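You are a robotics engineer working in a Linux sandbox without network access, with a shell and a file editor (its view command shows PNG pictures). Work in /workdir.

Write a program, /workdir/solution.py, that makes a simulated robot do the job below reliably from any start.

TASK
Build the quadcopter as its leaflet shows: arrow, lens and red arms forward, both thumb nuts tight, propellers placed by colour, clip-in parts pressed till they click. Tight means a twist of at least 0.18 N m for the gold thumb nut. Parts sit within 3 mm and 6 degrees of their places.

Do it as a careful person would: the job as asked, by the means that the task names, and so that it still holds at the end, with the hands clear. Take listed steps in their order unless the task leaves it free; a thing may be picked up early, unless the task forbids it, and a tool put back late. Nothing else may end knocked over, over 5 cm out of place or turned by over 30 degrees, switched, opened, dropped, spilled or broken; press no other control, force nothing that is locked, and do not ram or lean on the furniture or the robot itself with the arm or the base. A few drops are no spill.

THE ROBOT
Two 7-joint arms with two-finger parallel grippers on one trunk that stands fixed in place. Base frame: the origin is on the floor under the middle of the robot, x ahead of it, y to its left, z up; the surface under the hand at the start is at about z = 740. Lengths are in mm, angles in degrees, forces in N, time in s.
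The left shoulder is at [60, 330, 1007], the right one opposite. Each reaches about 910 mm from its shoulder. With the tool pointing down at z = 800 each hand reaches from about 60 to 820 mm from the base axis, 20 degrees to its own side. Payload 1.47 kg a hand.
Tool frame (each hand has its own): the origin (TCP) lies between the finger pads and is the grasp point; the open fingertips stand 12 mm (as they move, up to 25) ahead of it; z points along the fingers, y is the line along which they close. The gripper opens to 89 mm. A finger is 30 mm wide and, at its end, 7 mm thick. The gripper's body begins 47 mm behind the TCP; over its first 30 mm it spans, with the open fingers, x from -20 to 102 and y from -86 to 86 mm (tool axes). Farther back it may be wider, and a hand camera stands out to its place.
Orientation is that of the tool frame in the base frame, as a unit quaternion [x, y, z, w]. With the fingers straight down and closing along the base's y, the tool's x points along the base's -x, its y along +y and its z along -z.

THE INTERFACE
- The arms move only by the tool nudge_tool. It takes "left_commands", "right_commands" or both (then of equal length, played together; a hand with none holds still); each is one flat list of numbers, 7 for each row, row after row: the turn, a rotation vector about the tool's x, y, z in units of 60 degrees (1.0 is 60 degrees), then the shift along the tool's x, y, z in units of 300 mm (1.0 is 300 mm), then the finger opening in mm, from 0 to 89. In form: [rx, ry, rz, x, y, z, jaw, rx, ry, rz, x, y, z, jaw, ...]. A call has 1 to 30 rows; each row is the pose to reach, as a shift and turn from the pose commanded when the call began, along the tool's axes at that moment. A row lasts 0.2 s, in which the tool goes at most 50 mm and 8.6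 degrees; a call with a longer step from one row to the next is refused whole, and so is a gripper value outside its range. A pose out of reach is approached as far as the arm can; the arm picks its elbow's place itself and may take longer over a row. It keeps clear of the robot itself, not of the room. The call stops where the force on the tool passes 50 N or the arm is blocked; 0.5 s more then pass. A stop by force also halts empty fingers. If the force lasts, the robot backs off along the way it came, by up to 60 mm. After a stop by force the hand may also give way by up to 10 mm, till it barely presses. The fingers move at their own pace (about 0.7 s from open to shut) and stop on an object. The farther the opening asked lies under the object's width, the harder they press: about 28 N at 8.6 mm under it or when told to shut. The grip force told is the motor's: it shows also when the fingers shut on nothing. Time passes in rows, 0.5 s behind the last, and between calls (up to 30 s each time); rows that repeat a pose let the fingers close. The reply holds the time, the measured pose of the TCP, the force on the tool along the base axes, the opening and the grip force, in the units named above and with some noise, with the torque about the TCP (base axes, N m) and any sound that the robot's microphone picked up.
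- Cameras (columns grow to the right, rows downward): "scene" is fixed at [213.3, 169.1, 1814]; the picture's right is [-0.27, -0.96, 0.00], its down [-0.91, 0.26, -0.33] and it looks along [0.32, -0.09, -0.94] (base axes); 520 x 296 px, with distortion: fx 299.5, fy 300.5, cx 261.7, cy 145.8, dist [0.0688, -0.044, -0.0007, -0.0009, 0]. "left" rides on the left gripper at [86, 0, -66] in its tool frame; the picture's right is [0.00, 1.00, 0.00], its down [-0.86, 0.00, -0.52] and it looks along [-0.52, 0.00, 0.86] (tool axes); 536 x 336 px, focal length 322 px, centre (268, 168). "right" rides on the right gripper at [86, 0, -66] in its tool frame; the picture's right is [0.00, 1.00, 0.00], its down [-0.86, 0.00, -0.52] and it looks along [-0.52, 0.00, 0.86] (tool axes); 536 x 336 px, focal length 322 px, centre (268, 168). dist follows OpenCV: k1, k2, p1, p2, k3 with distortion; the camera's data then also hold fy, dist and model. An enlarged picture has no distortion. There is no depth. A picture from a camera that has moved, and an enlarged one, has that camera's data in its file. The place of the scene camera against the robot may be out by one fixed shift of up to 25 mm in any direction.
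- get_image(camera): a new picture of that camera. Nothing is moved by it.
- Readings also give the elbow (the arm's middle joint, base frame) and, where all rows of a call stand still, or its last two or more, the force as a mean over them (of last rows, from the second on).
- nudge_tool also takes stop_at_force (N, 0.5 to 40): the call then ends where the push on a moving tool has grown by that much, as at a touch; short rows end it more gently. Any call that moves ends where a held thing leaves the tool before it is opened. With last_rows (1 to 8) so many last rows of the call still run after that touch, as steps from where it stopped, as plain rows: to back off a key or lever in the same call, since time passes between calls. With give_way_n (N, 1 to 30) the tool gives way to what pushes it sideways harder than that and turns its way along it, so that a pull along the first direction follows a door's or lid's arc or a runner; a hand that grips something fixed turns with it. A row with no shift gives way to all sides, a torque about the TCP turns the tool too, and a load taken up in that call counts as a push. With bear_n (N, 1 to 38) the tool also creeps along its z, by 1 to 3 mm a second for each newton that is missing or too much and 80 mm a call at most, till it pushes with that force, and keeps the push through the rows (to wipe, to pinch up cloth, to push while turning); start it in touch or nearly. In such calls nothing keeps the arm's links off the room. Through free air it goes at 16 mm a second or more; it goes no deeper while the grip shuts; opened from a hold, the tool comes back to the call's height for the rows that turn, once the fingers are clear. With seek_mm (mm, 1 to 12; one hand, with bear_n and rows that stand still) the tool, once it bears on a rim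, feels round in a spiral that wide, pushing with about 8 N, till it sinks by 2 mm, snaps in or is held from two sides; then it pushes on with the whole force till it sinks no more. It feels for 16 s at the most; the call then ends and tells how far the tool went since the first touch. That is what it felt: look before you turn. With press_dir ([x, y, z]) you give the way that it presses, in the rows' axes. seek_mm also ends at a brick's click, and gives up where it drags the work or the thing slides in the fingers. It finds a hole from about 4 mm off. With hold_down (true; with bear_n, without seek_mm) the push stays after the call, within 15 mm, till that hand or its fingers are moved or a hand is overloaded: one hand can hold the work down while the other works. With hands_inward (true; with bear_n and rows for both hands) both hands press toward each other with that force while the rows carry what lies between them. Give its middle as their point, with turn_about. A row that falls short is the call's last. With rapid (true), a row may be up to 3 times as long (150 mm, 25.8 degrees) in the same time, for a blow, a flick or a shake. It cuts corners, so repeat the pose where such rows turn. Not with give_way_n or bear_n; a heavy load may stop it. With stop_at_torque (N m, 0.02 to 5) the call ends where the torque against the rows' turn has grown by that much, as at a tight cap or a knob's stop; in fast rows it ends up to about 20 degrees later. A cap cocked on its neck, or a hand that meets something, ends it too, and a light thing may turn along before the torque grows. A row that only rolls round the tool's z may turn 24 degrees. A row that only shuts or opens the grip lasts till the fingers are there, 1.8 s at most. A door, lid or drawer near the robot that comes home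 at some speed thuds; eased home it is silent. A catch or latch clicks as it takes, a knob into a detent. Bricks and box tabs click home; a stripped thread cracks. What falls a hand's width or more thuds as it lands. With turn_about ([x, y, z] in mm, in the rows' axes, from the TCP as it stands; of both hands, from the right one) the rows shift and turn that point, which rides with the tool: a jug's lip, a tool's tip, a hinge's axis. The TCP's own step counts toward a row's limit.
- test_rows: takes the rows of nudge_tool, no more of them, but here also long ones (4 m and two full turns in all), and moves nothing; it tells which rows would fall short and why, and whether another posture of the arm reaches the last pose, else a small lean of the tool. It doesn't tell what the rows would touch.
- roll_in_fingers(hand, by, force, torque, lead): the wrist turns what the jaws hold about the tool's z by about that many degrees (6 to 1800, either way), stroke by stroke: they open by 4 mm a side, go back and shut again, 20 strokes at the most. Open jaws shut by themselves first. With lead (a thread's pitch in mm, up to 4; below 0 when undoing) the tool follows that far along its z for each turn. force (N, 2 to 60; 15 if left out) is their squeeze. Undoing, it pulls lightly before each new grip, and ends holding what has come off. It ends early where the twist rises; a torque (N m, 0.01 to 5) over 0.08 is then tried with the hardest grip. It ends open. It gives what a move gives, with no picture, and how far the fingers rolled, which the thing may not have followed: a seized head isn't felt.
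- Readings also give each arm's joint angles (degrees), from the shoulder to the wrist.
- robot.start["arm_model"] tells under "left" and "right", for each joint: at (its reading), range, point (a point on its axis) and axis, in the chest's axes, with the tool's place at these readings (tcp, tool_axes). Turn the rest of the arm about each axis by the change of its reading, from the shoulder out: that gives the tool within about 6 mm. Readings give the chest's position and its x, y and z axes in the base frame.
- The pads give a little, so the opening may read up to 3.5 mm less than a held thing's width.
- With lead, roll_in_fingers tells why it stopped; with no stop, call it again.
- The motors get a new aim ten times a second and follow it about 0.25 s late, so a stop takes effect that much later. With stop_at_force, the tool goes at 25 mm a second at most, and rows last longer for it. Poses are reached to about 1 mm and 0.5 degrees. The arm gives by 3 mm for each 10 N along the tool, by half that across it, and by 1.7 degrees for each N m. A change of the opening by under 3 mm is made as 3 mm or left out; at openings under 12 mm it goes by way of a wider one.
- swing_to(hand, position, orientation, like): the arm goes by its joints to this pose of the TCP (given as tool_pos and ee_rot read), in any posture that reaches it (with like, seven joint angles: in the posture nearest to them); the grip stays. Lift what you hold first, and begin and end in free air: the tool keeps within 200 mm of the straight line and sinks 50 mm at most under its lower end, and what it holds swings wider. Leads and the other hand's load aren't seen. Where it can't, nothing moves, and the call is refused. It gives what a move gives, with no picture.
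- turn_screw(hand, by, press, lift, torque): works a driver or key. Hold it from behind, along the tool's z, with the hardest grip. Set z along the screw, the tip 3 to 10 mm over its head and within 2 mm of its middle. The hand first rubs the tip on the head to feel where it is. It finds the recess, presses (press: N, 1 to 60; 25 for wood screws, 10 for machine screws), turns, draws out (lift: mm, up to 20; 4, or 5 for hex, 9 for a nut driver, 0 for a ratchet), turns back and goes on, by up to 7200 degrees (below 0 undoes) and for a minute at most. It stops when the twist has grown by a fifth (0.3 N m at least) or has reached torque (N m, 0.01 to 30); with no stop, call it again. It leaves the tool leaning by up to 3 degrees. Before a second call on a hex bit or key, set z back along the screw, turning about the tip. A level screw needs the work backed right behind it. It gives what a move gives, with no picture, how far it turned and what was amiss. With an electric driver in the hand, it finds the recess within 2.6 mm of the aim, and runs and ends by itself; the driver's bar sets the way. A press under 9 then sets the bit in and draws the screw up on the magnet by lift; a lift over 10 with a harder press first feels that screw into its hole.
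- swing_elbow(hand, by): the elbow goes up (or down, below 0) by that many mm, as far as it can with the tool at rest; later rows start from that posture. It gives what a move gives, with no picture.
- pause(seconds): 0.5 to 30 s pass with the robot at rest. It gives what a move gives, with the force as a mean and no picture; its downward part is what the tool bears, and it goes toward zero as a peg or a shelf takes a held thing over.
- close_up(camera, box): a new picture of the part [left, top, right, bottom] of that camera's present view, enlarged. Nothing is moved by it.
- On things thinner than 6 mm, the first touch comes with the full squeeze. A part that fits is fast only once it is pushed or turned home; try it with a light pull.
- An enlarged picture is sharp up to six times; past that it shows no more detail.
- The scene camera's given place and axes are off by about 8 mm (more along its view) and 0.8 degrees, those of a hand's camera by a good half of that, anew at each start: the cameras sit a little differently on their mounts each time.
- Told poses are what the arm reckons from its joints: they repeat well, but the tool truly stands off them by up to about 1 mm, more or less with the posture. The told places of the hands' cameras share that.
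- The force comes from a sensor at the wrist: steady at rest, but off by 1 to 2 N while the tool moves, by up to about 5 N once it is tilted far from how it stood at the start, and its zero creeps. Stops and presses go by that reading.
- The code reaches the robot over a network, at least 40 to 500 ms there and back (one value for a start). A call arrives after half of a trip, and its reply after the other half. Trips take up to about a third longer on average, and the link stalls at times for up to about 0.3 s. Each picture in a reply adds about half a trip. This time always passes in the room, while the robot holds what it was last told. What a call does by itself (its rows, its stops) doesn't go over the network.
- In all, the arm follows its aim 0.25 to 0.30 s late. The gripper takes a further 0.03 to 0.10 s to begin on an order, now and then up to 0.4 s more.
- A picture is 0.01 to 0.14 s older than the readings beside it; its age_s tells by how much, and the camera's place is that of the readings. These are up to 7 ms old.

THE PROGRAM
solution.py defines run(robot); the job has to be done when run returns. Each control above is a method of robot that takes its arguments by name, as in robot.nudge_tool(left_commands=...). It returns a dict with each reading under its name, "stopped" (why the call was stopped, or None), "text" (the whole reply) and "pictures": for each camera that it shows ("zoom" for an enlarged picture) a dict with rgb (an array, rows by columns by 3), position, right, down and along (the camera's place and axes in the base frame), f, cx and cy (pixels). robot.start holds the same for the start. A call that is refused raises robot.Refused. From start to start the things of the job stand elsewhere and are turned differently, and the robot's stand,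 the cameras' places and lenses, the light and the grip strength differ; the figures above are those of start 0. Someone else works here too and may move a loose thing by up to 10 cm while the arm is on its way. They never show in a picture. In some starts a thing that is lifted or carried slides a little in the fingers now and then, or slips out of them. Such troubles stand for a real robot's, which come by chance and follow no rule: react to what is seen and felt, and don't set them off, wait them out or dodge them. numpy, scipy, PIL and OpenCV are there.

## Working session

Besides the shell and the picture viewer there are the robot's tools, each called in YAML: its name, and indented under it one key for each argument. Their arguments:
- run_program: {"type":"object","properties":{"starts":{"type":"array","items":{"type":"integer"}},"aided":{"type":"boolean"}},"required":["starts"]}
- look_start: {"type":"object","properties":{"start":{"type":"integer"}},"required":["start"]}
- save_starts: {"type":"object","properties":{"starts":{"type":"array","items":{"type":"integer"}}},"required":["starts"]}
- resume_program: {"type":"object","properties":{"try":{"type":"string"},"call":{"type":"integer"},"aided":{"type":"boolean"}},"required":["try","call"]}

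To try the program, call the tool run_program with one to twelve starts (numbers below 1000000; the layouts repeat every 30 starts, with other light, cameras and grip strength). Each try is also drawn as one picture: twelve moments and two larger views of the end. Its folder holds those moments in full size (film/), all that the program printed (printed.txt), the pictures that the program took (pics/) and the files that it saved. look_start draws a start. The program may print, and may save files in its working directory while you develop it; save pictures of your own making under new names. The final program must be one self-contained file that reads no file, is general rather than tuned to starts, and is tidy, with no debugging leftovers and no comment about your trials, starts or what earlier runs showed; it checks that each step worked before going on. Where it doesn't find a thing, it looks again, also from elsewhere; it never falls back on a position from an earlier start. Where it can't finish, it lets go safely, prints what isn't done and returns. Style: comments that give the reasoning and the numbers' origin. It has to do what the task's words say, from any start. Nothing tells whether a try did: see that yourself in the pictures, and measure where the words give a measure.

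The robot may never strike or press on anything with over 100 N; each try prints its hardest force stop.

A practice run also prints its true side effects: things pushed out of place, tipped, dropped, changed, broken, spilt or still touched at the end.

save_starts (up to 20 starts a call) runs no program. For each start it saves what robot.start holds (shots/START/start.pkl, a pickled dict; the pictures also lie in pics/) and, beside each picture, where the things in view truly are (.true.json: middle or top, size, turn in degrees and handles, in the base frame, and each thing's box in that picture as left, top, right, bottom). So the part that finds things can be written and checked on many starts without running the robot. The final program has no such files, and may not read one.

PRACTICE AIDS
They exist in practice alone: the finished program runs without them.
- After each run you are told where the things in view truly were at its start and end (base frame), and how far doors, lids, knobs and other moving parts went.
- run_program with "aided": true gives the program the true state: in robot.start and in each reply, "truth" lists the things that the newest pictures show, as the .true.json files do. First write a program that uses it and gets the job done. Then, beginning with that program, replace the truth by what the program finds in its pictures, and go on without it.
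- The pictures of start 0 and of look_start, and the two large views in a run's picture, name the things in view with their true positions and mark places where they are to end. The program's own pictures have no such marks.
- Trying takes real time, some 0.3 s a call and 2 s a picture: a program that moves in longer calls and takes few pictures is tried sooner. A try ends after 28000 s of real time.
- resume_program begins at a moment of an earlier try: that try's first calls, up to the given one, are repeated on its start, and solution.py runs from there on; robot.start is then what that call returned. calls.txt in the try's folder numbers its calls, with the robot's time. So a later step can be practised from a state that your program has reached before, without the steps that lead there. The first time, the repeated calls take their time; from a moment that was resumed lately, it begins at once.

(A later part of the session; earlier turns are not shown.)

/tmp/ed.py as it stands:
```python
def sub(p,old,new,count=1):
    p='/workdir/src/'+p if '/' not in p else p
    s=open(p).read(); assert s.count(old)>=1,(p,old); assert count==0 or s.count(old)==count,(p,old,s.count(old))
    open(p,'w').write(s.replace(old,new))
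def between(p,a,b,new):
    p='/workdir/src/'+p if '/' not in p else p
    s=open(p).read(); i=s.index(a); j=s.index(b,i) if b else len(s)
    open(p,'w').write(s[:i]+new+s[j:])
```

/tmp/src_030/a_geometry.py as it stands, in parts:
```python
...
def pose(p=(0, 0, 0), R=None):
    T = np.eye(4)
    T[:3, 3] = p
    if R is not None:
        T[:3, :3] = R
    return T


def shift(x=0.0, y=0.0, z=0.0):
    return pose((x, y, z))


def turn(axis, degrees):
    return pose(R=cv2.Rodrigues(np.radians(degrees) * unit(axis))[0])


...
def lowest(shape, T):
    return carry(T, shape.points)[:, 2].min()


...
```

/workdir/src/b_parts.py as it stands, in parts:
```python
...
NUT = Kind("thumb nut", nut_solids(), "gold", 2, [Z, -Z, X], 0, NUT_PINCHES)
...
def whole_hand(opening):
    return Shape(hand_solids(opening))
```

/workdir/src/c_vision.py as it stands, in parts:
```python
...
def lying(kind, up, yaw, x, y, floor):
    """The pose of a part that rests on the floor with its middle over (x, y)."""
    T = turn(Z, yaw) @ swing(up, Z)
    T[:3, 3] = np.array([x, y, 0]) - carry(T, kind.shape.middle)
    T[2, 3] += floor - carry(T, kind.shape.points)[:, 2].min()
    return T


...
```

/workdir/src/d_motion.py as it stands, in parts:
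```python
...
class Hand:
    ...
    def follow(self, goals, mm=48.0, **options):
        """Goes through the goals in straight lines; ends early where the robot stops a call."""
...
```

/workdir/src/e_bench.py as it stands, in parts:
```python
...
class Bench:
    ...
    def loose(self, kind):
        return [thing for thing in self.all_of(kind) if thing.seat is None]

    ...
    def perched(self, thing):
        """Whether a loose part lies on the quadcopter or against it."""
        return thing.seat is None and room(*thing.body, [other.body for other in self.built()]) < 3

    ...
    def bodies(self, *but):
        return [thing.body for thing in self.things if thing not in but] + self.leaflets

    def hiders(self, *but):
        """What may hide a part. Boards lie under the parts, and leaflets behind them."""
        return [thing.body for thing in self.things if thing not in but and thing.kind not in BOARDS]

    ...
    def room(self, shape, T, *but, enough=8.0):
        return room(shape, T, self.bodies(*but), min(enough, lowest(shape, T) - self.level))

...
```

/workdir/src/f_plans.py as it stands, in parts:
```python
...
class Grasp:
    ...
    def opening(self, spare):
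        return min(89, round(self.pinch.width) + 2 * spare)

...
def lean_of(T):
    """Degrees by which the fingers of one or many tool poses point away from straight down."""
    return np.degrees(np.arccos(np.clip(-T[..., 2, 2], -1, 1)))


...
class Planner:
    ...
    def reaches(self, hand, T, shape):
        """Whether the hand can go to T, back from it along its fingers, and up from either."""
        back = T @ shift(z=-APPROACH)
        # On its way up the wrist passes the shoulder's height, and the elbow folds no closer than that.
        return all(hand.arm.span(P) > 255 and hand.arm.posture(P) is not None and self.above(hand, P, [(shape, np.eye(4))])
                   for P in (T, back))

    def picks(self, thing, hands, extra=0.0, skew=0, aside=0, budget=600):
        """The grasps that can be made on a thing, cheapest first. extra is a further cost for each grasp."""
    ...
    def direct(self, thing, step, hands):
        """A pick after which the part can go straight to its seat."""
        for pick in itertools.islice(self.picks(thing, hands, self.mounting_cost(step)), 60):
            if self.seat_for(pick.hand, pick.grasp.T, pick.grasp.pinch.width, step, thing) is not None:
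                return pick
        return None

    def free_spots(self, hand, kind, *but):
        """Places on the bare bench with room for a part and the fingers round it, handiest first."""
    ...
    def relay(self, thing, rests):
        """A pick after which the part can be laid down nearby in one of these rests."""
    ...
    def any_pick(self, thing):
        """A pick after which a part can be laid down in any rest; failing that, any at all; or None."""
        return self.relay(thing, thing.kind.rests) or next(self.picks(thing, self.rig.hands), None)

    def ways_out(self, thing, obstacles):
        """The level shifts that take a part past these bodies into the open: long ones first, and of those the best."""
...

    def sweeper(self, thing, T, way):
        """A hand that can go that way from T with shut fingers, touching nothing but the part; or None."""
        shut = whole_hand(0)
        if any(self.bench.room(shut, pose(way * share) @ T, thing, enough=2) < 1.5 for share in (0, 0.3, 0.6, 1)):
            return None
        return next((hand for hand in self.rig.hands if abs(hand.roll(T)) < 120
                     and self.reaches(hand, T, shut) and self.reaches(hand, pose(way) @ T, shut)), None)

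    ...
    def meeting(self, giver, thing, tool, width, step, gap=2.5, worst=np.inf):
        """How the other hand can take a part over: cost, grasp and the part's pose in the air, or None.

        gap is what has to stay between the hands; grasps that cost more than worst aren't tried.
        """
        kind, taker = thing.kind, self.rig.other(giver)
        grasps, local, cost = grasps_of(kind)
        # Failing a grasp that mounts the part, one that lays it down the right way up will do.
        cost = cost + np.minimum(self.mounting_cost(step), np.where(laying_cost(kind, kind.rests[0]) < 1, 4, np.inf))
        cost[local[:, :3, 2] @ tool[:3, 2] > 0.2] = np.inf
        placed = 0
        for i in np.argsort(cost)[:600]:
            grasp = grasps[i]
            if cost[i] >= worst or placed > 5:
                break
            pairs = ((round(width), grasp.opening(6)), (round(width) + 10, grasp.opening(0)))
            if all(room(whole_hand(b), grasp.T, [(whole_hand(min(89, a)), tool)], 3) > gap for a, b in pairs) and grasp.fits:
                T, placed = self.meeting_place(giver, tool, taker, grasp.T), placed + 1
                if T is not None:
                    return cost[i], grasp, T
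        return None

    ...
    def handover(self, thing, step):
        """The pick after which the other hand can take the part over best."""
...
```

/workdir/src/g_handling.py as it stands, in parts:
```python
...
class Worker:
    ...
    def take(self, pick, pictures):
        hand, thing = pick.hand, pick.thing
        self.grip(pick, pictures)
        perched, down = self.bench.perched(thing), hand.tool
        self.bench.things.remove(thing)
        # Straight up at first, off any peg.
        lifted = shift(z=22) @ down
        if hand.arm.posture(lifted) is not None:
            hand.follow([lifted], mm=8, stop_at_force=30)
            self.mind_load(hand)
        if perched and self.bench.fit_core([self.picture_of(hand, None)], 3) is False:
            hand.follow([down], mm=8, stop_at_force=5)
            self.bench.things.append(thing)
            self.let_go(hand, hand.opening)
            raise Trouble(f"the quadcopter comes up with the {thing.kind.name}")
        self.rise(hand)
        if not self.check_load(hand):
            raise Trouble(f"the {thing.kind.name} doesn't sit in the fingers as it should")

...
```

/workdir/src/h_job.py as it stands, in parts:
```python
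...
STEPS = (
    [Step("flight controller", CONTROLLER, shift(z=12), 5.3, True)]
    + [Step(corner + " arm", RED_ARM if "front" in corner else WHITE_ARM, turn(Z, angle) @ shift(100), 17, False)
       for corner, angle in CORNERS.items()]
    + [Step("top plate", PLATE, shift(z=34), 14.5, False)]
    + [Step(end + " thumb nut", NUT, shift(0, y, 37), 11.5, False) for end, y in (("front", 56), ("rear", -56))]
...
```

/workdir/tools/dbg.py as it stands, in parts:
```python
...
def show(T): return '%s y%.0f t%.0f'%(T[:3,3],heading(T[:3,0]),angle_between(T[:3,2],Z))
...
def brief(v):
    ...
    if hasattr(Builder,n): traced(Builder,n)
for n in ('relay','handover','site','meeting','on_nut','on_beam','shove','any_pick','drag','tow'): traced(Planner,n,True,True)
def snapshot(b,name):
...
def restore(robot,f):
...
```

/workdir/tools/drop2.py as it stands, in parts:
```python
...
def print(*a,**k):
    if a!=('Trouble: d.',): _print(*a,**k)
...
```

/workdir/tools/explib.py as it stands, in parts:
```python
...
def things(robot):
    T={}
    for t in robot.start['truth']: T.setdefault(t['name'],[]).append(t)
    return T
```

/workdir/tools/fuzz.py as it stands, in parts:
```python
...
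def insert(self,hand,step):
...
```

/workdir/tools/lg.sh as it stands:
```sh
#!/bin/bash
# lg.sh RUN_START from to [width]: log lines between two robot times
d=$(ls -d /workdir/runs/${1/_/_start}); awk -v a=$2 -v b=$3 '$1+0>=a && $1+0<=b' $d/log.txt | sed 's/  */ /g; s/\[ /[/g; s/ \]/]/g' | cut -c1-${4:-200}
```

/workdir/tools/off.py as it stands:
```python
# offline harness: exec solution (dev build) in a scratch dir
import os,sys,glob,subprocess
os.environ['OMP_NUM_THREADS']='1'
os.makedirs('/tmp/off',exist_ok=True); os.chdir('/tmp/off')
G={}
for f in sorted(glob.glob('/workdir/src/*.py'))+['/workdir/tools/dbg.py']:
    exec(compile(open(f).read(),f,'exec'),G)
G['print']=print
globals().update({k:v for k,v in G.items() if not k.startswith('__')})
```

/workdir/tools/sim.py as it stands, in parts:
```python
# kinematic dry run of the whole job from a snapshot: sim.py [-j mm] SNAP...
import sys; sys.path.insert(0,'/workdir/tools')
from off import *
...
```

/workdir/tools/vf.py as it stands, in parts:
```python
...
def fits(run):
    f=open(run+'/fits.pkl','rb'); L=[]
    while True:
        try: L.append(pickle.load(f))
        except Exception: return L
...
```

View /workdir/view/m.png

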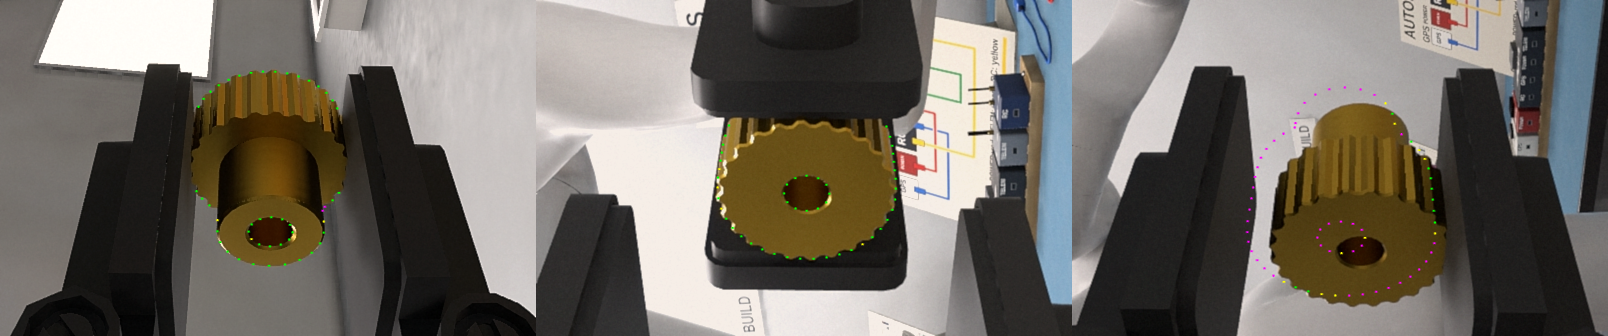

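```bash
cd /workdir; python3 - <<'E'
import sys; sys.path.insert(0,'/workdir/tools')
from ed import *
sub('f_plans.py','''            pairs = ((round(width), grasp.opening(6)), (round(width) + 10, grasp.opening(0)))
''','''            # The openings of giver and taker: as the taker comes, as both hold, and as the giver leaves.
            pairs = ((round(width), grasp.opening(6)), (round(width), grasp.opening(0)), (round(width) + 10, grasp.opening(0)))
''')
E
cat tools/fuzz.py; cat tools/sim.py; cat /tmp/snaps.txt | wc -w; grep -h "meeting ->" runs/0[23]*_start*/log.txt | wc -l
```

```text
# fuzz.py SEED SNAP...: dry run in which every part falls once into a random rest
import sys; sys.path.insert(0,'/workdir/tools')
from sim import *
STATE={}
_ins=Builder.insert
def insert(self,hand,step):
    if step not in STATE['done']:
        STATE['done'].add(step); rng=STATE['rng']; t=hand.load.thing; b=self.bench; k=t.kind
        a,c=hand.tool[:2,3],(b.hub.T@step.seats[0])[:2,3]
        for _ in range(500):
            p=a+(c-a)*rng.uniform(0,.7)+rng.normal(0,45,2); up=k.rests[rng.integers(len(k.rests))]
            if k is MAST and up[0]==1: continue
            T=lying(k,up,rng.uniform(0,360),*p,b.floor(p))
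            if b.edge+20<p[0]<880 and room(k.shape,shift(z=.5)@T,b.bodies())>0.2: break
        t.T=T; t.seen=t.laid=False; b.things.append(t); hand.load=None; hand.jaw=hand.opening=89.
        say('\n   DROP',step.name,p.round(),up.round(1),'>'); raise Trouble('x')
    return _ins(self,hand,step)
Builder.insert=insert
def go_on(self,going=True):
    G['TRIES']=4
    for step in self.undone():
        if not self.persist(self.mount,step):
            say('FAILED'); snapshot(self,'/tmp/fz_%s_%d'%(STATE['name'],STEPS.index(step))); t=self.bench.loose(step.kind)[0] if self.bench.loose(step.kind) else Thing(step.kind,None)
            if t not in self.bench.things: self.bench.things.append(t)
            for h in self.rig.hands: h.load=None
            t.step,t.home,t.seat,t.fast=step,step.seats[0],step.seats[0],True; t.T=self.bench.hub.T@t.seat
    return 'FAILED' in OUT
Builder.go_on=go_on
def one(f,seed):
    STATE.update(done=set(),rng=np.random.default_rng(seed),name='%d'%seed)
    s=dry(f).replace('Trouble: x. ',''); L=s.split('\n')
    return '%s seed %d\n'%(L[0][:32],seed)+'\n'.join(l[:330] for l in L[1:] if 'Trouble' in l or '!' in l or l.count('put')>3 or '-v' in sys.argv)
if __name__=='__main__':
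    import multiprocessing as mp
    a=[x for x in sys.argv[2:] if x!='-v']
    with mp.Pool(2) as P:
        for r in P.starmap(one,[(os.path.join('/workdir',f),int(sys.argv[1])*100+i) for i,f in enumerate(a)],1): builtins.print(r.rstrip())
# kinematic dry run of the whole job from a snapshot: sim.py [-j mm] SNAP...
import sys; sys.path.insert(0,'/workdir/tools')
from off import *
import time,types,builtins
OUT=[]
def say(*a): OUT.append(' '.join(map(str,a)))
G['print']=say; G['log']=lambda *a:None; G['snapshot']=lambda *a:None
G['fit_pose']=lambda shape,T,*a,**k:Fit(T,None,1e4,1e4)
Bench.seek=lambda *a:None; Bench.masked=lambda *a:None; G["printed"]=lambda *a:True
Hand.picture=lambda self,*a,**k:types.SimpleNamespace(tool=self.tool,hands=[],blockers=[])
Builder.look_again=lambda self:None
def nudge(self,poses,**o):
    for T in poses:
        j=self.arm.posture(T)
        if j is None:
            st=norm(carry(T,(0,0,-250))-self.shoulder)
            if st>716 or abs(self.roll(T))>173 or st<650:
                f=sys._getframe(1); names=[]
                while f and len(names)<4:
                    if f.f_code.co_name not in('w','follow'): names.append(f.f_code.co_name)
                    f=f.f_back
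                say('!reach',self.name,'st%.0f roll%.0f'%(st,self.roll(T)),'<'.join(names)); break
        else: self.joints=j
    self.tool=poses[-1]; self.rig.time+=.7+.2*len(poses)
    if self.jaw>0 or not self.load: self.opening=self.jaw
    return {'stopped':None}
Hand.nudge=nudge
def swing_to(self,T,j): self.rig.time+=1+np.abs(j-self.joints).max()/45; self.tool,self.joints=T,j; return {'stopped':None}
Hand.swing_to=swing_to
_close=Worker.close_on
def close_on(self,hand,thing,grasp):
    hand.jaw=0; hand.opening=grasp.pinch.width; hand.set_jaw=lambda j:None
    try: return _close(self,hand,thing,grasp)
    finally: del hand.set_jaw
Worker.close_on=close_on
def push(self,hand,home,force,rim=np.inf):
    hand.nudge([shift(z=home-hand.tool[2,3])@hand.tool]); self.rig.clicks+=force>20; self.rig.time+=12; return 0.
Builder.push=push
_put=Builder.put_down
def put_down(self,hand,T):
    t=hand.load.thing; _put(self,hand,T); t.T=T; say('put')
    if t.kind is HUB: self.bench.move_hub(T)
Builder.put_down=put_down
_take=Builder.take
def take(self,p,pics):
    l=lean_of(p.thing.T@p.T); sk=gap(p.T,p.grasp.T)[1]
    if p.cost>4 or l>45 or sk>1 or p.spare<5: say('%s(%s w%.0f l%.0f c%.1f%s%s)'%(p.thing.kind.name,p.hand.name[0],p.grasp.pinch.width,l,p.cost,' sk%.0f'%sk*int(sk>1),' sp%d'%p.spare*int(p.spare<8)))
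    else: say(p.thing.kind.name.split()[-1][:4])
    _take(self,p,pics)
Builder.take=take
_over=Builder.hand_over
def hand_over(self,*a): say('HANDOVER'); return _over(self,*a)
Builder.hand_over=hand_over
def _w(n):
    f=getattr(Worker,n)
    def g(self,*a): say(n.upper()); return f(self,*a)
    setattr(Worker,n,g)
for n in ('shove','drag','tow'): _w(n)
def call(self,control,**k): self.time+=60; return {'stopped':'torque asked','fingers rolled':2200,'left_torque':0,'right_torque':0}
Rig.call=call
def dry(f,jit=0,seed=0,edit=None):
    b=restore(None,f); OUT.clear(); b.rig.robot.Refused=KeyError; rng=np.random.default_rng(seed); t0=time.process_time()
    for t in b.bench.things:
        if t.kind not in BOARDS and jit: t.T=shift(*rng.normal(0,jit,2))@turned_about(t.T,t.middle,turn(Z,rng.normal(0,jit)))
    if edit: edit(b,rng)
    G['TRIES']=2
    miss=[k.name for k in b.bench.missing()]
    left=b.go_on(b.persist(b.settle_hub) if 's_hub' in f else True)
    return '%s %s %.0fs cpu%.0f %s: '%('FAIL' if left else 'ok',f.split('/')[-2][4:],b.rig.time,time.process_time()-t0,miss or '')+' '.join(OUT)
if __name__=='__main__':
    a=sys.argv[1:]; jit=0
    if a[0]=='-j': jit=float(a[1]); a=a[2:]
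    import multiprocessing as mp
    with mp.Pool(2) as P:
        for r in P.starmap(dry,[(os.path.join('/workdir',f),jit,i) for i,f in enumerate(a)]): builtins.print(r)
30
78
```

```bash
cd /workdir; cat > /tmp/t5.py <<'E'
import sys; sys.path.insert(0,'/workdir/tools')
from off import *
import time
G['log']=lambda *a:None
b=restore(None,'/workdir/runs/032_start211/s00_%s.pkl'%glob.glob('/workdir/runs/032_start211/s00_*')[0].split('_')[-1][:-4])
for step in [STEPS[i] for i in (0,1,6,8,9,10,11)]:
    k=step.kind; t=b.bench.loose(k)[0]; was=t.T
    spot=b.planner.free_spots(b.rig.left,k,t)[0]
    for up in k.rests:
      for yaw in (20,130):
        t.T=lying(k,up,yaw,*spot,b.bench.level)
        t0=time.time()
        d=b.planner.direct(t,step,b.rig.hands); r=None if d else b.planner.relay(t,k.rests[:1]); h=None if d or r else b.planner.handover(t,step)
        m=h and b.planner.meeting(h.hand,t,h.grasp.T,h.grasp.pinch.width,step)
        if not(d or r): print(k.name,up.round(1),yaw,brief(h)[:60],m and (m[0],m[1].pinch.width,m[1].pinch.middle,round(lean_of(m[1].T))),'%.1f'%(time.time()-t0))
    t.T=was
E
python3 /tmp/t5.py
```

```text
flight controller [-0. -0. -1.] 20 Pick(left w32 mid[0. 0. 5.] lean22 inpart158 roll19 spare8 c (np.float64(0.9125000000000001), 32, array([ 0.,  0., 11.]), 23) 1.6
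flight controller [-0. -0. -1.] 130 Pick(left w32 mid[0. 0. 5.] lean23 inpart158 roll35 spare8 c (np.float64(0.9124999999999994), 32, array([ 0.,  0., 11.]), 22) 1.6
red arm [0. 1. 0.] 20 Pick(left w15 mid[18.   0.  26.5] lean0 inpart90 roll13 spar (np.float64(0.0), 18, array([-16.,   0.,  27.]), 0) 0.8
red arm [0. 1. 0.] 130 Pick(left w15 mid[18.   0.  26.5] lean0 inpart90 roll-58 spa (np.float64(0.0), 18, array([-16.,   0.,  27.]), 0) 0.4
red arm [-0. -1. -0.] 20 Pick(left w15 mid[18.   0.  26.5] lean0 inpart90 roll14 spar (np.float64(0.0), 18, array([-16.,   0.,  27.]), 0) 0.3
red arm [-0. -1. -0.] 130 Pick(left w15 mid[18.   0.  26.5] lean0 inpart90 roll-59 spa (np.float64(0.0), 18, array([-16.,   0.,  27.]), 0) 0.3
thumb nut [-0. -0. -1.] 20 Pick(left w16 mid[0.  0.  5.5] lean0 inpart180 roll-5 spare8 (np.float64(0.5445000000000002), 25.7, array([ 0. ,  0. , 16.9]), 0) 2.8
thumb nut [-0. -0. -1.] 130 Pick(left w16 mid[0.  0.  5.5] lean0 inpart180 roll0 spare8  (np.float64(0.5445000000000002), 25.7, array([ 0. ,  0. , 16.9]), 0) 1.6
battery [-0. -0. -1.] 20 Pick(left w68 mid[ 0.  0. 17.] lean0 inpart180 roll22 spare8 (np.float64(0.0), 34.3, array([ 0.,  0., 17.]), 0) 0.9
battery [-0. -0. -1.] 130 Pick(left w68 mid[ 0.  0. 17.] lean0 inpart180 roll-48 spare (np.float64(0.0), 34.3, array([ 0.,  0., 17.]), 0) 0.7
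GPS mast [-0. -0. -1.] 20 Pick(left w8 mid[ 0.  0. 40.] lean0 inpart180 roll7 spare8 c (np.float64(0.8999999999999975), 43.6, array([ 0. ,  0. , 76.3]), 22) 13.7
GPS mast [-0. -0. -1.] 130 Pick(left w8 mid[ 0.  0. 40.] lean0 inpart180 roll-3 spare8  (np.float64(0.8999999999999975), 43.6, array([ 0. ,  0. , 76.3]), 22) 11.9
nose camera [-0. -0. -1.] 20 Pick(left w26 mid[ 0.  0. 21.] lean23 inpart158 roll-43 spar (np.float64(1.4444999999999997), 25.7, array([ 0.,  0., 21.]), 22) 1.4
nose camera [-0. -0. -1.] 130 Pick(left w26 mid[ 0.  0. 21.] lean23 inpart158 roll37 spare (np.float64(1.4444999999999997), 25.7, array([ 0.,  0., 21.]), 22) 1.1
orange propeller [0. 1. 0.] 20 Pick(left w5 mid[-45.    0.    5.2] lean0 inpart90 roll16 sp (np.float64(0.0), 15.6, array([0. , 0. , 7.3]), 0) 1.1
orange propeller [0. 1. 0.] 130 Pick(left w5 mid[45.   0.   5.2] lean0 inpart90 roll-63 spar (np.float64(0.0), 15.6, array([0. , 0. , 7.3]), 0) 0.9
orange propeller [-0. -0. -1.] 20 Pick(left w16 mid[0.  0.  7.3] lean22 inpart158 roll11 spare (np.float64(3.3500000000000005), 15.6, array([0. , 0. , 7.3]), 23) 0.7
orange propeller [-0. -0. -1.] 130 Pick(left w16 mid[0.  0.  7.3] lean23 inpart158 roll-75 spar (np.float64(3.3500000000000005), 15.6, array([0. , 0. , 7.3]), 23) 0.8
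```

```bash
cd /workdir; bash tools/lg.sh 035_215 1697 2230 190 | grep -vE "recognise|stock|fit (orange|green|batt|nose|GPS)" | awk 'NR<12 || /insert|PUSH|fit top|TROUBLE|take\(|DROP|heard/' | head -60
```

```text
1697 fit thumb nut [250, 251] 0.32/45 d[2.6 -0.9 0.5] r[-12.4 -6.8 0.9] 
1697 any_pick(thumb nut@[302. -39.4 771.6] y133 t146) -> None 21.0s
1697 shove(thumb nut@[302. -39.4 771.6] y119 t146) -> None 3.6s
1697 tow(thumb nut@[302. -39.4 771.6] y119 t146) -> None 
1697 drag(thumb nut@[302. -39.4 771.6] y119 t146) -> None 
1697 locate(thumb nut@[302. -39.4 771.6] y119 t146, right) #860
1730 fit thumb nut [252, 253] 0.38/46 d[0.2 0.2 -0.] r[-1. 0.1 -0.1] 
1730 relay(thumb nut@[307.3 -34. 751.3] y-16 t88) -> None 7.1s
1730 handover -> None 2.7s
1730 relay(thumb nut@[307.3 -34. 751.3] y-16 t88) -> None 8.3s
1730 any_pick(thumb nut@[307.3 -34. 751.3] y-16 t88) -> Pick(left w26 mid[0. 0. 16.9] lean17 inpart105 roll36 spare5 cost5.1) 8.8s
1730 take(Pick(left w26 mid[0. 0. 16.9] lean17 inpart105 roll36 spare5 cost5.1), [2]) #864
1796 take(Pick(right w26 mid[0. 0. 16.9] lean30 inpart60 roll79 spare8 cost5.0), [2]) #883
1840 take(Pick(right w26 mid[0. 0. 16.9] lean0 inpart0 roll-1 spare8 cost0.4), [2]) #903
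1858 DROP rear thumb nut r69 a42 [414.1 -10.3 879.6] y74 t179
1858 TROUBLE d in mount 
1892 take(Pick(right w16 mid[0. 0. 5.5] lean7 inpart172 roll-51 spare5 cost5.1), [2]) #932
1937 take(Pick(right w16 mid[0. 0. 5.5] lean0 inpart180 roll3 spare8 cost1.4), [2]) #950
1980 DROP rear thumb nut r34 a106 [352. -7.4 881.6] y-60 t179
1980 TROUBLE d in mount 
2032 take(Pick(right w16 mid[0. 0. 5.5] lean1 inpart180 roll-1 spare8 cost1.6), [2]) #997
2066 take(Pick(right w16 mid[0. 0. 5.5] lean0 inpart180 roll4 spare8 cost1.4), [2]) #1016
2100 insert(left, rear thumb nut) #1036
2114 PUSH 17.2:0 14.7:1 14.6:3 14.6:6 14.6:7 14.5:11 [-0.8 2.1 10.8]
2125 PUSH 16.8:0 14.8:0 14.8:2 14.7:6 14.7:7 14.6:11 [-0.9 1.7 10.6]
2136 PUSH 17.4:0 14.6:0 14.5:4 14.5:6 14.5:6 14.4:10 [-1. 2.3 10.1]
2148 PUSH 16.6:0 14.6:0 14.6:2 14.5:6 14.5:8 14.5:10 [-0.3 2.3 10.5]
2159 PUSH 16.7:0 14.2:0 14.2:2 14.1:5 14.1:6 14.1:10 [-1. 1.8 10.1]
2170 PUSH 17.3:0 14.3:1 14.1:3 14.1:5 14.1:6 14.1:10 [-0.5 1.5 9.5]
2182 PUSH 16.9:0 14.5:-0 14.4:2 14.3:6 14.3:7 14.1:10 [-0.8 2.3 10.2]
2193 PUSH 16.7:0 14.4:0 14.3:2 14.2:6 14.2:7 14.3:10 [-0.4 1.9 10.5]
2204 PUSH 16.5:0 14.3:0 14.2:2 14.2:6 14.3:8 14.3:10 [-1.1 1.7 10.2]
2216 PUSH 17.4:0 14.7:1 14.6:4 14.3:6 14.3:7 14.3:10 [-0.9 2. 10.]
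2227 PUSH 16.9:0 14.4:-0 14.4:2 14.3:5 14.3:6 14.3:10 [-0.9 2. 10.1]
2228 TROUBLE the rear thumb nut didn't go onto its seat in insert 
```

```bash
cd /workdir; bash tools/lg.sh 035_215 2066 2126 190 | grep -vE "recognise|stock" | head -30; grep -E "fit (quad|top|hub)" runs/035_start215/log.txt | awk '$1>900 && $1<2130' | sed 's/  */ /g' | cut -c1-110 | head -50
```

```text
2066 fit thumb nut [295, 296] 0.86/182 d[0.4 0.3 0.7] r[0.3 0.2 -2.7] 
2066 relay(thumb nut@[430.1 -239.8 761.5] y153 t180) -> None 
2066 handover -> Pick(right w16 mid[0. 0. 5.5] lean0 inpart180 roll4 spare8 cost1.4) 1.4s
2066 take(Pick(right w16 mid[0. 0. 5.5] lean0 inpart180 roll4 spare8 cost1.4), [2]) #1016
2066 grip(Pick(right w16 mid[0. 0. 5.5] lean0 inpart180 roll4 spare8 cost1.4), [2]) #1016
2072 fit thumb nut [297] 0.98/104 d[0.1 0.1 0.2] r[0.5 0.7 0.1] 
2072 fit thumb nut [295, 296, 297] 0.91/283 d[-0.1 -0. -0.2] r[-0.2 -0.5 -0.6] 
2080 fit thumb nut [298] 0.95/56 d[0.6 -0.7 0.2] r[-0.7 0.3 -0.4] 
2080 hand_over(right, rear thumb nut) #1024
2080 meeting -> (0.5445000000000002, , [600. 0. 999.6] y-179 t90) 
2084 fit thumb nut [299] 0.93/55 d[0.2 -0.2 0.3] r[0.7 -0. -0.5] 
2089 fit thumb nut [300] 0.88/80 d[-1.4 -0.4 -1.] r[-0.1 0.2 0.4] 
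2100 fit thumb nut [301] 0.91/77 d[0.7 0.1 -0.1] r[-0.2 -0.6 0.] 
2100 insert(left, rear thumb nut) #1036
2105 fit thumb nut [302] 0.94/79 d[-0.5 -0.2 0.3] r[-0.4 0.7 0.] 
2105 fit quad [302] 0.41/270 d[-0.2 -0.3 -0.] r[-0.1 0.1 0.1] 
2105 fit hub plate [302] 0.64/205 d[-0.4 0. 0.] r[-0. -0. 0.3] 
2114 PUSH 17.2:0 14.7:1 14.6:3 14.6:6 14.6:7 14.5:11 [-0.8 2.1 10.8]
2116 fit thumb nut [303] 0.94/80 d[-0.3 -0. 0.2] r[0. 0.2 0.] 
2116 fit quad [303] 0.38/250 d[0.6 -0.1 0.2] r[-0.1 0.1 -0.3] 
2116 fit hub plate [303] 0.58/186 d[-0.5 -0. 0.] r[-0. -0. 0.3] 
2125 PUSH 16.8:0 14.8:0 14.8:2 14.7:6 14.7:7 14.6:11 [-0.9 1.7 10.6]
 931 fit quad [133, 134] 0.62/773 d[ 0.7 0.6 -0.2] r[-0. -0.1 0.5] 
 940 fit top plate [136, 137] 0.79/1194 d[0.4 0.7 0. ] r[ 1.3 1.9 -0.3] 
 943 fit top plate [138] 0.89/646 d[ 0.1 -0.8 0.3] r[-0.1 0.3 -0.1] 
 943 fit top plate [136, 137, 138] 0.78/1734 d[-0.1 0.8 -0.4] r[-0.1 -0.1 0.1] 
 950 fit quad [139] 0.75/449 d[-0.6 -0.7 -0.6] r[ 0. -0.2 -0.6] 
 952 fit top plate [140] 0.96/443 d[-0. -0.9 0.8] r[-0.3 -0.2 -0.1] 
 973 fit top plate [141, 142] 0.84/1295 d[ 0.6 0.4 -0.3] r[-0.3 -0.3 -0.1] 
 976 fit top plate [143] 0.76/592 d[-0.4 -0.2 -0.4] r[0.2 0.3 0. ] 
 976 fit top plate [141, 142, 143] 0.77/1792 d[ 0.2 -0.1 0.6] r[-0.2 -0.4 -0.1] 
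 985 fit top plate [144] 0.82/393 d[-0.1 0.3 -0.3] r[ 0.6 0.2 -0.1] 
 989 fit top plate [145] 0.85/370 d[-0. -0. -0.] r[-0.1 -0.1 0. ] 
 989 fit quad [145] 0.50/70 d[ 0.1 -0.6 -0. ] r[-0. -0. -0.3] 
 989 fit hub plate [145] 0.50/72 d[ 0.2 -0.6 0. ] r[ 0. -0. -0.2] 
1006 fit quad [146] 0.88/748 d[ 0. 0.3 -0.7] r[-0. -0.1 -0. ] 
1006 fit top plate [146] 0.93/658 d[ 0. 0.1 -0.3] r[ 0.2 0.1 -0.1] 
1061 fit quad [154, 151] 0.71/1149 d[-0.7 0.5 0.1] r[ 0.3 -0.1 0.8] 
1177 fit quad [171] 0.76/461 d[0.2 0.1 0.1] r[ 0.1 -0.2 -0.1] 
1187 fit quad [174, 175, 176] 0.70/2362 d[ 0.4 -0.7 -0. ] r[ 0.2 -0.1 -0.4] 
1224 fit top plate [179] 0.89/591 d[ 0. -0. -0.9] r[ 0.3 0.1 -0.4] 
1240 fit quad [180] 0.82/971 d[ 1. 0.5 -0.3] r[ 0.3 -0.1 -0.3] 
1329 fit quad [192, 193] 0.69/1149 d[0.1 0.5 0.5] r[ 0.1 -0.3 0.5] 
1373 fit quad [201, 202] 0.59/874 d[-0.6 0.5 -0.2] r[ 0.1 -0.2 -0.3] 
1419 fit quad [210, 211] 0.69/1012 d[0.2 0.3 0.1] r[ 0.2 -0.1 -0.1] 
1500 fit quad [224] 0.75/688 d[-0.3 -0.7 0.4] r[ 0.2 -0.1 -0. ] 
1500 fit hub plate [224] 0.70/190 d[-0. 0.1 -0. ] r[-0.1 -0. 0. ] 
1516 fit quad [225] 0.77/753 d[-0. 0.5 0.3] r[ 0.2 -0.2 -0.3] 
1571 fit quad [233, 234] 0.56/898 d[ 0. 0.2 -0.1] r[ 0.2 -0.2 -0.1] 
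1583 fit quad [236, 237, 238] 0.72/2562 d[ 0.3 -0.4 -0.2] r[ 0.4 -0.2 -0.1] 
1689 fit quad [247, 248] 0.73/1085 d[0.2 1.6 0.2] r[0.2 0. 0.3] 
1884 fit quad [267, 268] 0.46/646 d[ 0.9 -1.8 1.2] r[-0. 0. 0.7] 
2001 fit quad [284, 285] 0.52/762 d[-0.5 0.9 -0.2] r[ 0.1 0.2 -0.3] 
2014 fit quad [287, 288, 289] 0.41/1449 d[-0.4 -0.4 0.6] r[ 0. 0.1 -0.6] 
2045 fit quad [293] 0.68/320 d[ 0.2 0.4 -0.1] r[-0.1 -0.1 -0.2] 
2105 fit quad [302] 0.41/270 d[-0.2 -0.3 -0. ] r[-0.1 0.1 0.1] 
2105 fit hub plate [302] 0.64/205 d[-0.4 0. 0. ] r[-0. -0. 0.3] 
2116 fit quad [303] 0.38/250 d[ 0.6 -0.1 0.2] r[-0.1 0.1 -0.3] 
2116 fit hub plate [303] 0.58/186 d[-0.5 -0. 0. ] r[-0. -0. 0.3] 
2128 fit quad [304] 0.36/239 d[ 1. -0. 0.6] r[-0. 0. -0.5] 
2128 fit hub plate [304] 0.57/180 d[-0.8 -0.1 -0. ] r[-0.1 -0. 0.6] 
```

```bash
cd /workdir; bash tools/lg.sh 035_215 1730 1760 200 | grep -vE "recognise|stock" | head -20;  python3 tools/vf.py 035_215 252:thumb 254:thumb 287:quad 302:quad -s 1.1
```

```text
1730 fit thumb nut [252, 253] 0.38/46 d[0.2 0.2 -0.] r[-1. 0.1 -0.1] 
1730 relay(thumb nut@[307.3 -34. 751.3] y-16 t88) -> None 7.1s
1730 handover -> None 2.7s
1730 relay(thumb nut@[307.3 -34. 751.3] y-16 t88) -> None 8.3s
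1730 any_pick(thumb nut@[307.3 -34. 751.3] y-16 t88) -> Pick(left w26 mid[0. 0. 16.9] lean17 inpart105 roll36 spare5 cost5.1) 8.8s
1730 take(Pick(left w26 mid[0. 0. 16.9] lean17 inpart105 roll36 spare5 cost5.1), [2]) #864
1730 grip(Pick(left w26 mid[0. 0. 16.9] lean17 inpart105 roll36 spare5 cost5.1), [2]) #864
```

View /workdir/view/m.png

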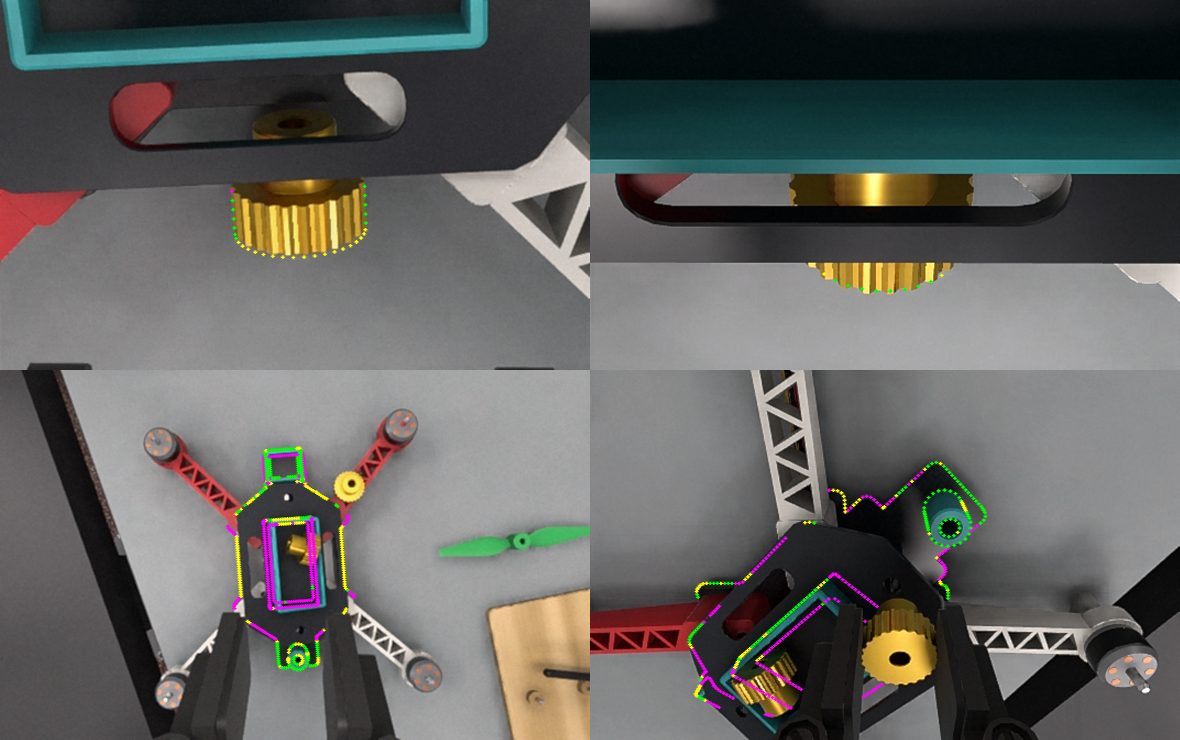

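```bash
cd /workdir; python3 - <<'E'
import sys; sys.path.insert(0,'/workdir/tools')
from ed import *
sub('f_plans.py','''    def sweeper(self, thing, T, way):''','''    def from_under(self, thing, hand):
        """The level shift with which the hand that holds a part gets it out from under an overhang; None if there's no need or way."""
        bench, shape, shut = self.bench, thing.kind.shape, whole_hand(round(hand.opening))
        least = min(0, room(*thing.body, bench.hiders(thing))) - 1.5

        def lifts(way):
            return all(room(shape, pose(way + up * Z) @ thing.T, bench.hiders(thing)) > least for up in range(3, 31, 3))

        for way in [] if lifts(0) else self.ways_out(thing, bench.bodies(thing)):
            if lifts(way) and self.reaches(hand, pose(way) @ hand.tool, shut) and all(
                    bench.room(shut, pose(way * share) @ hand.tool, thing, enough=1) > 0 for share in (0.3, 0.6, 1)):
                return way
        return None

    def sweeper(self, thing, T, way):''')
sub('g_handling.py','''        perched, down = self.bench.perched(thing), hand.tool
        self.bench.things.remove(thing)
''','''        perched = self.bench.perched(thing)
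        way = self.planner.from_under(thing, hand) if thing.seat is None else None
        if way is not None:
            hand.follow([pose(way + Z) @ hand.tool], mm=4, stop_at_force=8)
            thing.T = hand.tool @ hand.load.T
        down = hand.tool
        self.bench.things.remove(thing)
''')
E
cat > /tmp/t6.py <<'E'
import sys; sys.path.insert(0,'/workdir/tools')
from off import *
import time
G['log']=lambda *a:None
b=restore(None,'/workdir/runs/035_start215/s07_856.pkl')
t=b.bench.loose(NUT)[0]
t.T=pose((307.3,-34,751.3))@turn(Z,-16)@turn(Y,-88); 
for sg in (-88,88):
    t.T=pose((307.3,-34,751.3))@turn(Z,-16)@turn(Y,sg); print(show(t.T),t.middle,lowest(*t.body)-b.bench.level,room(*t.body,b.bench.hiders(t)))
    p=next(b.planner.picks(t,b.rig.hands),None); print(brief(p))
    if p:
        h=p.hand; h.tool=t.T@p.T; h.opening=p.grasp.pinch.width; t0=time.time(); print(b.planner.from_under(t,h),time.time()-t0)
E
python3 /tmp/t6.py
```

```text
[307.3 -34.  751.3] y-16 t88 [296.8 -31.  751.7] -0.8369250383680082 4.232570648193359
None
[307.3 -34.  751.3] y-16 t88 [317.8 -37.  751.7] -0.8369250383680082 -4.729974746704102
None
```

```bash
cd /workdir; sed -i 's/p=next(b.planner.picks(t,b.rig.hands),None)/p=b.planner.any_pick(t)/; s/(-88,88)/(-88,)/' /tmp/t6.py; cat >> /tmp/t6.py <<'E'
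import pickle
from vf import fits
F=[f for f in fits('/workdir/runs/035_start215') if f['kind']=='thumb nut' and 254 in [q[0] for q in f['pics']]]
t.T=F[0]['T']; print(show(t.T),t.middle,room(*t.body,b.bench.hiders(t))); p=b.planner.any_pick(t); print(brief(p))
if p:
    h=p.hand; h.tool=t.T@p.T; h.opening=p.grasp.pinch.width; t0=time.time(); print(b.planner.from_under(t,h),time.time()-t0)
print([round(room(t.kind.shape,shift(z=u)@t.T,b.bench.hiders(t)),1) for u in range(0,31,3)])
E
python3 /tmp/t6.py;  sed -n '/^class Shape/,/^def lowest/p;/^def room/,/^def /p' src/a_geometry.py
```

```text
[307.3 -34.  751.3] y-16 t88 [296.8 -31.  751.7] -0.8369250383680082 4.232570648193359
Pick(left w26 mid[ 0.   0.  16.9] lean17 inpart105 roll36 spare5 cost5.1)
[-43.5  11.6   0. ] 0.08523082733154297
[307.34 -33.98 751.3 ] y-16 t88 [296.83 -30.93 751.61] 4.2098236083984375
Pick(left w26 mid[ 0.   0.  16.9] lean17 inpart105 roll36 spare5 cost5.1)
[-43.47  11.65   0.  ] 0.08442282676696777
[4.2, 4.3, 4.4, 4.5, 2.4, -0.6, -1.8, -1.8, -1.7, -1.6, -1.5]
class Shape:
    """A union of convex solids, each given as (colour, corner points).

    It serves the vision (outlines and what hides them) and the planning
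    (what a finger would touch) alike.
    """

    def __init__(self, solids):
        self.solids = [(colour, np.asarray(points, float)) for colour, points in solids]
        self.colours = [colour for colour, _ in solids]
        planes, self.first, samples = [], [], []
        for index, (_, points) in enumerate(self.solids):
            hull = ConvexHull(points)
            self.first.append(sum(map(len, planes)))
            _, faces = np.unique(hull.equations.round(4), axis=0, return_index=True)
            planes.append(hull.equations[faces])
            for i, neighbours in enumerate(hull.neighbors):
                for k, j in enumerate(neighbours):
                    n1, n2 = hull.equations[i, :3], hull.equations[j, :3]
                    if j < i or n1 @ n2 > 0.9999:
                        continue
                    a, b = points[np.delete(hull.simplices[i], k)]
                    count = max(1, round(norm(b - a) / 2.0))
                    samples += [np.r_[a + (b - a) * (m + 0.5) / count, unit(b - a), n1, n2,
                                      norm(b - a) / count, index] for m in range(count)]
        self.planes = np.vstack(planes).astype(np.float32)
        # One row for every 2 mm of edge: place, direction, both faces' normals, length, solid.
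        self.edges = np.array(samples)
        self.points = np.vstack([points for _, points in self.solids])
        self.low, self.high = self.points.min(0), self.points.max(0)
        self.middle = (self.low + self.high) / 2
        self.radius = norm(self.points - self.middle).max()
        probes = np.vstack([self.points, self.edges[:, :3]])
        self.probes = probes[np.unique(np.round(probes / 2), axis=0, return_index=True)[1]]

    def cast(self, eye, rays):
        """For each ray from the eye: distance to the first solid hit (or inf) and its index."""
        slope = rays.astype(np.float32) @ self.planes[:, :3].T
        slope[np.abs(slope) < 1e-7] = 1e-7
        along = -(self.planes[:, :3] @ eye + self.planes[:, 3]).astype(np.float32) / slope
        enter = np.maximum.reduceat(np.where(slope < 0, along, -np.inf), self.first, axis=1)
        leave = np.minimum.reduceat(np.where(slope > 0, along, np.inf), self.first, axis=1)
        enter = np.where((enter < leave) & (enter > 0), enter, np.inf)
        return enter.min(1), enter.argmin(1)

    def clearance(self, points):
        """A lower bound of each point's distance from the shape; negative inside."""
        heights = points.astype(np.float32) @ self.planes[:, :3].T + self.planes[:, 3]
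        return np.maximum.reduceat(heights, self.first, axis=1).min(1)


def room(shape, T, others, enough=8.0):
def room(shape, T, others, enough=8.0):
    """The least distance from a shape at T to any of the other (shape, pose) pairs, up to enough."""
    """The least distance from a shape at T to any of the other (shape, pose) pairs, up to enough."""
    least = enough
    least = enough
    for other, place in others:
    for other, place in others:
        into = inv(place) @ T
        into = inv(place) @ T
        if norm(carry(into, shape.middle) - other.middle) < shape.radius + other.radius + least:
        if norm(carry(into, shape.middle) - other.middle) < shape.radius + other.radius + least:
            for solid, points in ((other, carry(into, shape.probes)), (shape, carry(inv(into), other.probes))):
            for solid, points in ((other, carry(into, shape.probes)), (shape, carry(inv(into), other.probes))):
                near = points[np.all((points > solid.low - least) & (points < solid.high + least), axis=1)]
                near = points[np.all((points > solid.low - least) & (points < solid.high + least), axis=1)]
                if len(near):
                if len(near):
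                    least = min(least, float(solid.clearance(near).min()))
                    least = min(least, float(solid.clearance(near).min()))
    return least
    return least




def lowest(shape, T):
def lowest(shape, T):
```

```bash
cd /workdir; python3 - <<'E'
import sys; sys.path.insert(0,'/workdir/tools')
from ed import *
between('f_plans.py','    def from_under(','    def sweeper(','''    def from_under(self, thing, hand):
        """The level shift that takes a held part from under an overhang of the quadcopter; None if there is no need or no way."""
        bench, shape, shut = self.bench, thing.kind.shape, whole_hand(round(hand.opening))
        built = [part.body for part in bench.built() if part is not thing]
        least = min(0, room(*thing.body, built)) - 1

        def lifts(way):
            return all(room(shape, pose(way + up * Z) @ thing.T, built) > least for up in range(3, 31, 3))

        for way in [] if lifts(0) else self.ways_out(thing, bench.bodies(thing)):
            passes = all(bench.room(shut, pose(way * share) @ hand.tool, thing, enough=1) > 0 for share in (0.3, 0.6, 1))
            if passes and lifts(way) and self.reaches(hand, pose(way) @ hand.tool, shut):
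                return way
        return None

''')
sub('g_handling.py','''        perched = self.bench.perched(thing)
        way = self.planner.from_under(thing, hand) if thing.seat is None else None
''','''        perched, way = self.bench.perched(thing), self.planner.from_under(thing, hand)
''')
sub('/workdir/tools/dbg.py',"'any_pick','drag','tow'): traced","'any_pick','drag','tow','from_under'): traced")
E
python3 /tmp/t6.py | sed -n 3p; python3 tools/sim.py $(cat /tmp/snaps.txt) | cut -c1-110
```

```text
[-43.5  11.6   0. ] 0.08643674850463867
ok start69 868s cpu13 : came put plat put cont arm arm arm arm plat nut nut batt mast put GPS mast(r w44 l45 c
ok start101 837s cpu12 : plat put cont arm arm arm arm plat nut HANDOVER nut HANDOVER batt GPS mast(l w44 l66 
ok start115 852s cpu9 : plat put cont arm arm arm arm plat nut nut HANDOVER batt GPS mast(r w44 l67 c4.0) came
ok start90 791s cpu7 : plat put cont arm arm arm arm plat nut nut batt mast put GPS mast(l w44 l52 c3.5) came 
ok start92 849s cpu14 : plat put cont arm arm arm arm HANDOVER plat nut nut batt GPS mast(r w44 l60 c4.7) came
ok start93 843s cpu14 : plat put cont arm arm arm arm top plate(l w75 l21 c4.1) nut nut batt mast put GPS mast
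ok start97 884s cpu10 : plat put cont put cont arm arm arm arm plat put plat nut nut batt mast put GPS mast(l 
ok start102 838s cpu9 : plat put cont arm arm arm arm plat put plat nut nut battery(r w34 l23 c4.0) GPS mast(r
ok start106 864s cpu12 : plat put cont arm arm arm arm plat nut nut battery(r w68 l42 c4.0 sp5) put batt mast 
ok start125 871s cpu12 : prop put plat put cont arm arm arm arm top plate(l w41 l39 c4.0) put plat nut nut bat
ok start138 898s cpu11 : plat put cont arm arm arm arm top plate(l w75 l25 c5.7) put plat nut nut batt GPS mas
ok start121 848s cpu8 : cont put plat put cont arm arm arm arm plat nut nut battery(r w68 l50 c3.5) put batt m
ok start124 823s cpu7 : plat put cont arm arm arm arm plat nut nut batt put batt GPS mast(l w44 l61 c3.0) came
ok start126 862s cpu10 : plat put cont arm arm arm arm HANDOVER plat nut nut batt put batt mast put GPS mast(l
ok start128 841s cpu10 : plat put cont arm arm arm arm plat nut nut HANDOVER batt mast put GPS mast(l w44 l45 
ok start130 830s cpu8 : prop put plat put cont arm arm arm arm plat nut nut batt mast put GPS mast(r w44 l60 c
ok start133 798s cpu10 : plat put cont arm arm arm arm plat nut nut batt put batt GPS mast(r w44 l47 c4.7) cam
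ok start134 843s cpu9 : batt put plat put cont arm arm arm arm top plate(l w75 l34 c7.2 sp5) put plat nut nut 
ok start135 832s cpu7 : arm put plat put cont arm arm arm arm top plate(l w75 l34 c6.0) put plat nut nut batt 
ok start137 786s cpu7 : plat put cont arm arm arm arm plat nut nut batt mast put GPS mast(r w44 l68 c3.2) came
ok start139 775s cpu6 : plat put cont arm arm arm arm plat nut nut batt GPS mast(r w44 l58 c2.8) came prop pro
ok start140 829s cpu8 : plat put cont arm arm arm arm plat put plat nut nut batt put batt GPS mast(r w44 l50 c
ok start141 840s cpu8 : plat put cont arm arm arm arm put arm plat nut nut battery(r w68 l15 c4.7) mast put GP
ok start142 812s cpu6 : plat put flight controller(r w32 l20 c5.0) arm arm arm arm plat put plat nut nut batt 
ok start143 820s cpu8 : plat put cont arm arm arm arm top plate(l w75 l25 c5.5) put plat nut nut batt mast put
ok start144 780s cpu7 : plat put cont arm arm arm arm plat nut nut batt mast came prop prop prop prop
ok start146 829s cpu9 : plat put cont arm arm arm arm plat nut nut batt mast put GPS mast(r w44 l60 c3.2) came
ok start147 855s cpu7 : plat put cont arm arm arm arm plat nut nut put nut batt put batt GPS mast(r w44 l59 c3
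ok start148 858s cpu8 : plat put cont arm arm arm arm plat put plat nut nut batt mast put GPS mast(r w44 l68 c
ok start149 843s cpu10 : plat put flight controller(r w32 l31 c4.5 sp3) put cont arm arm arm arm plat nut nut 
```

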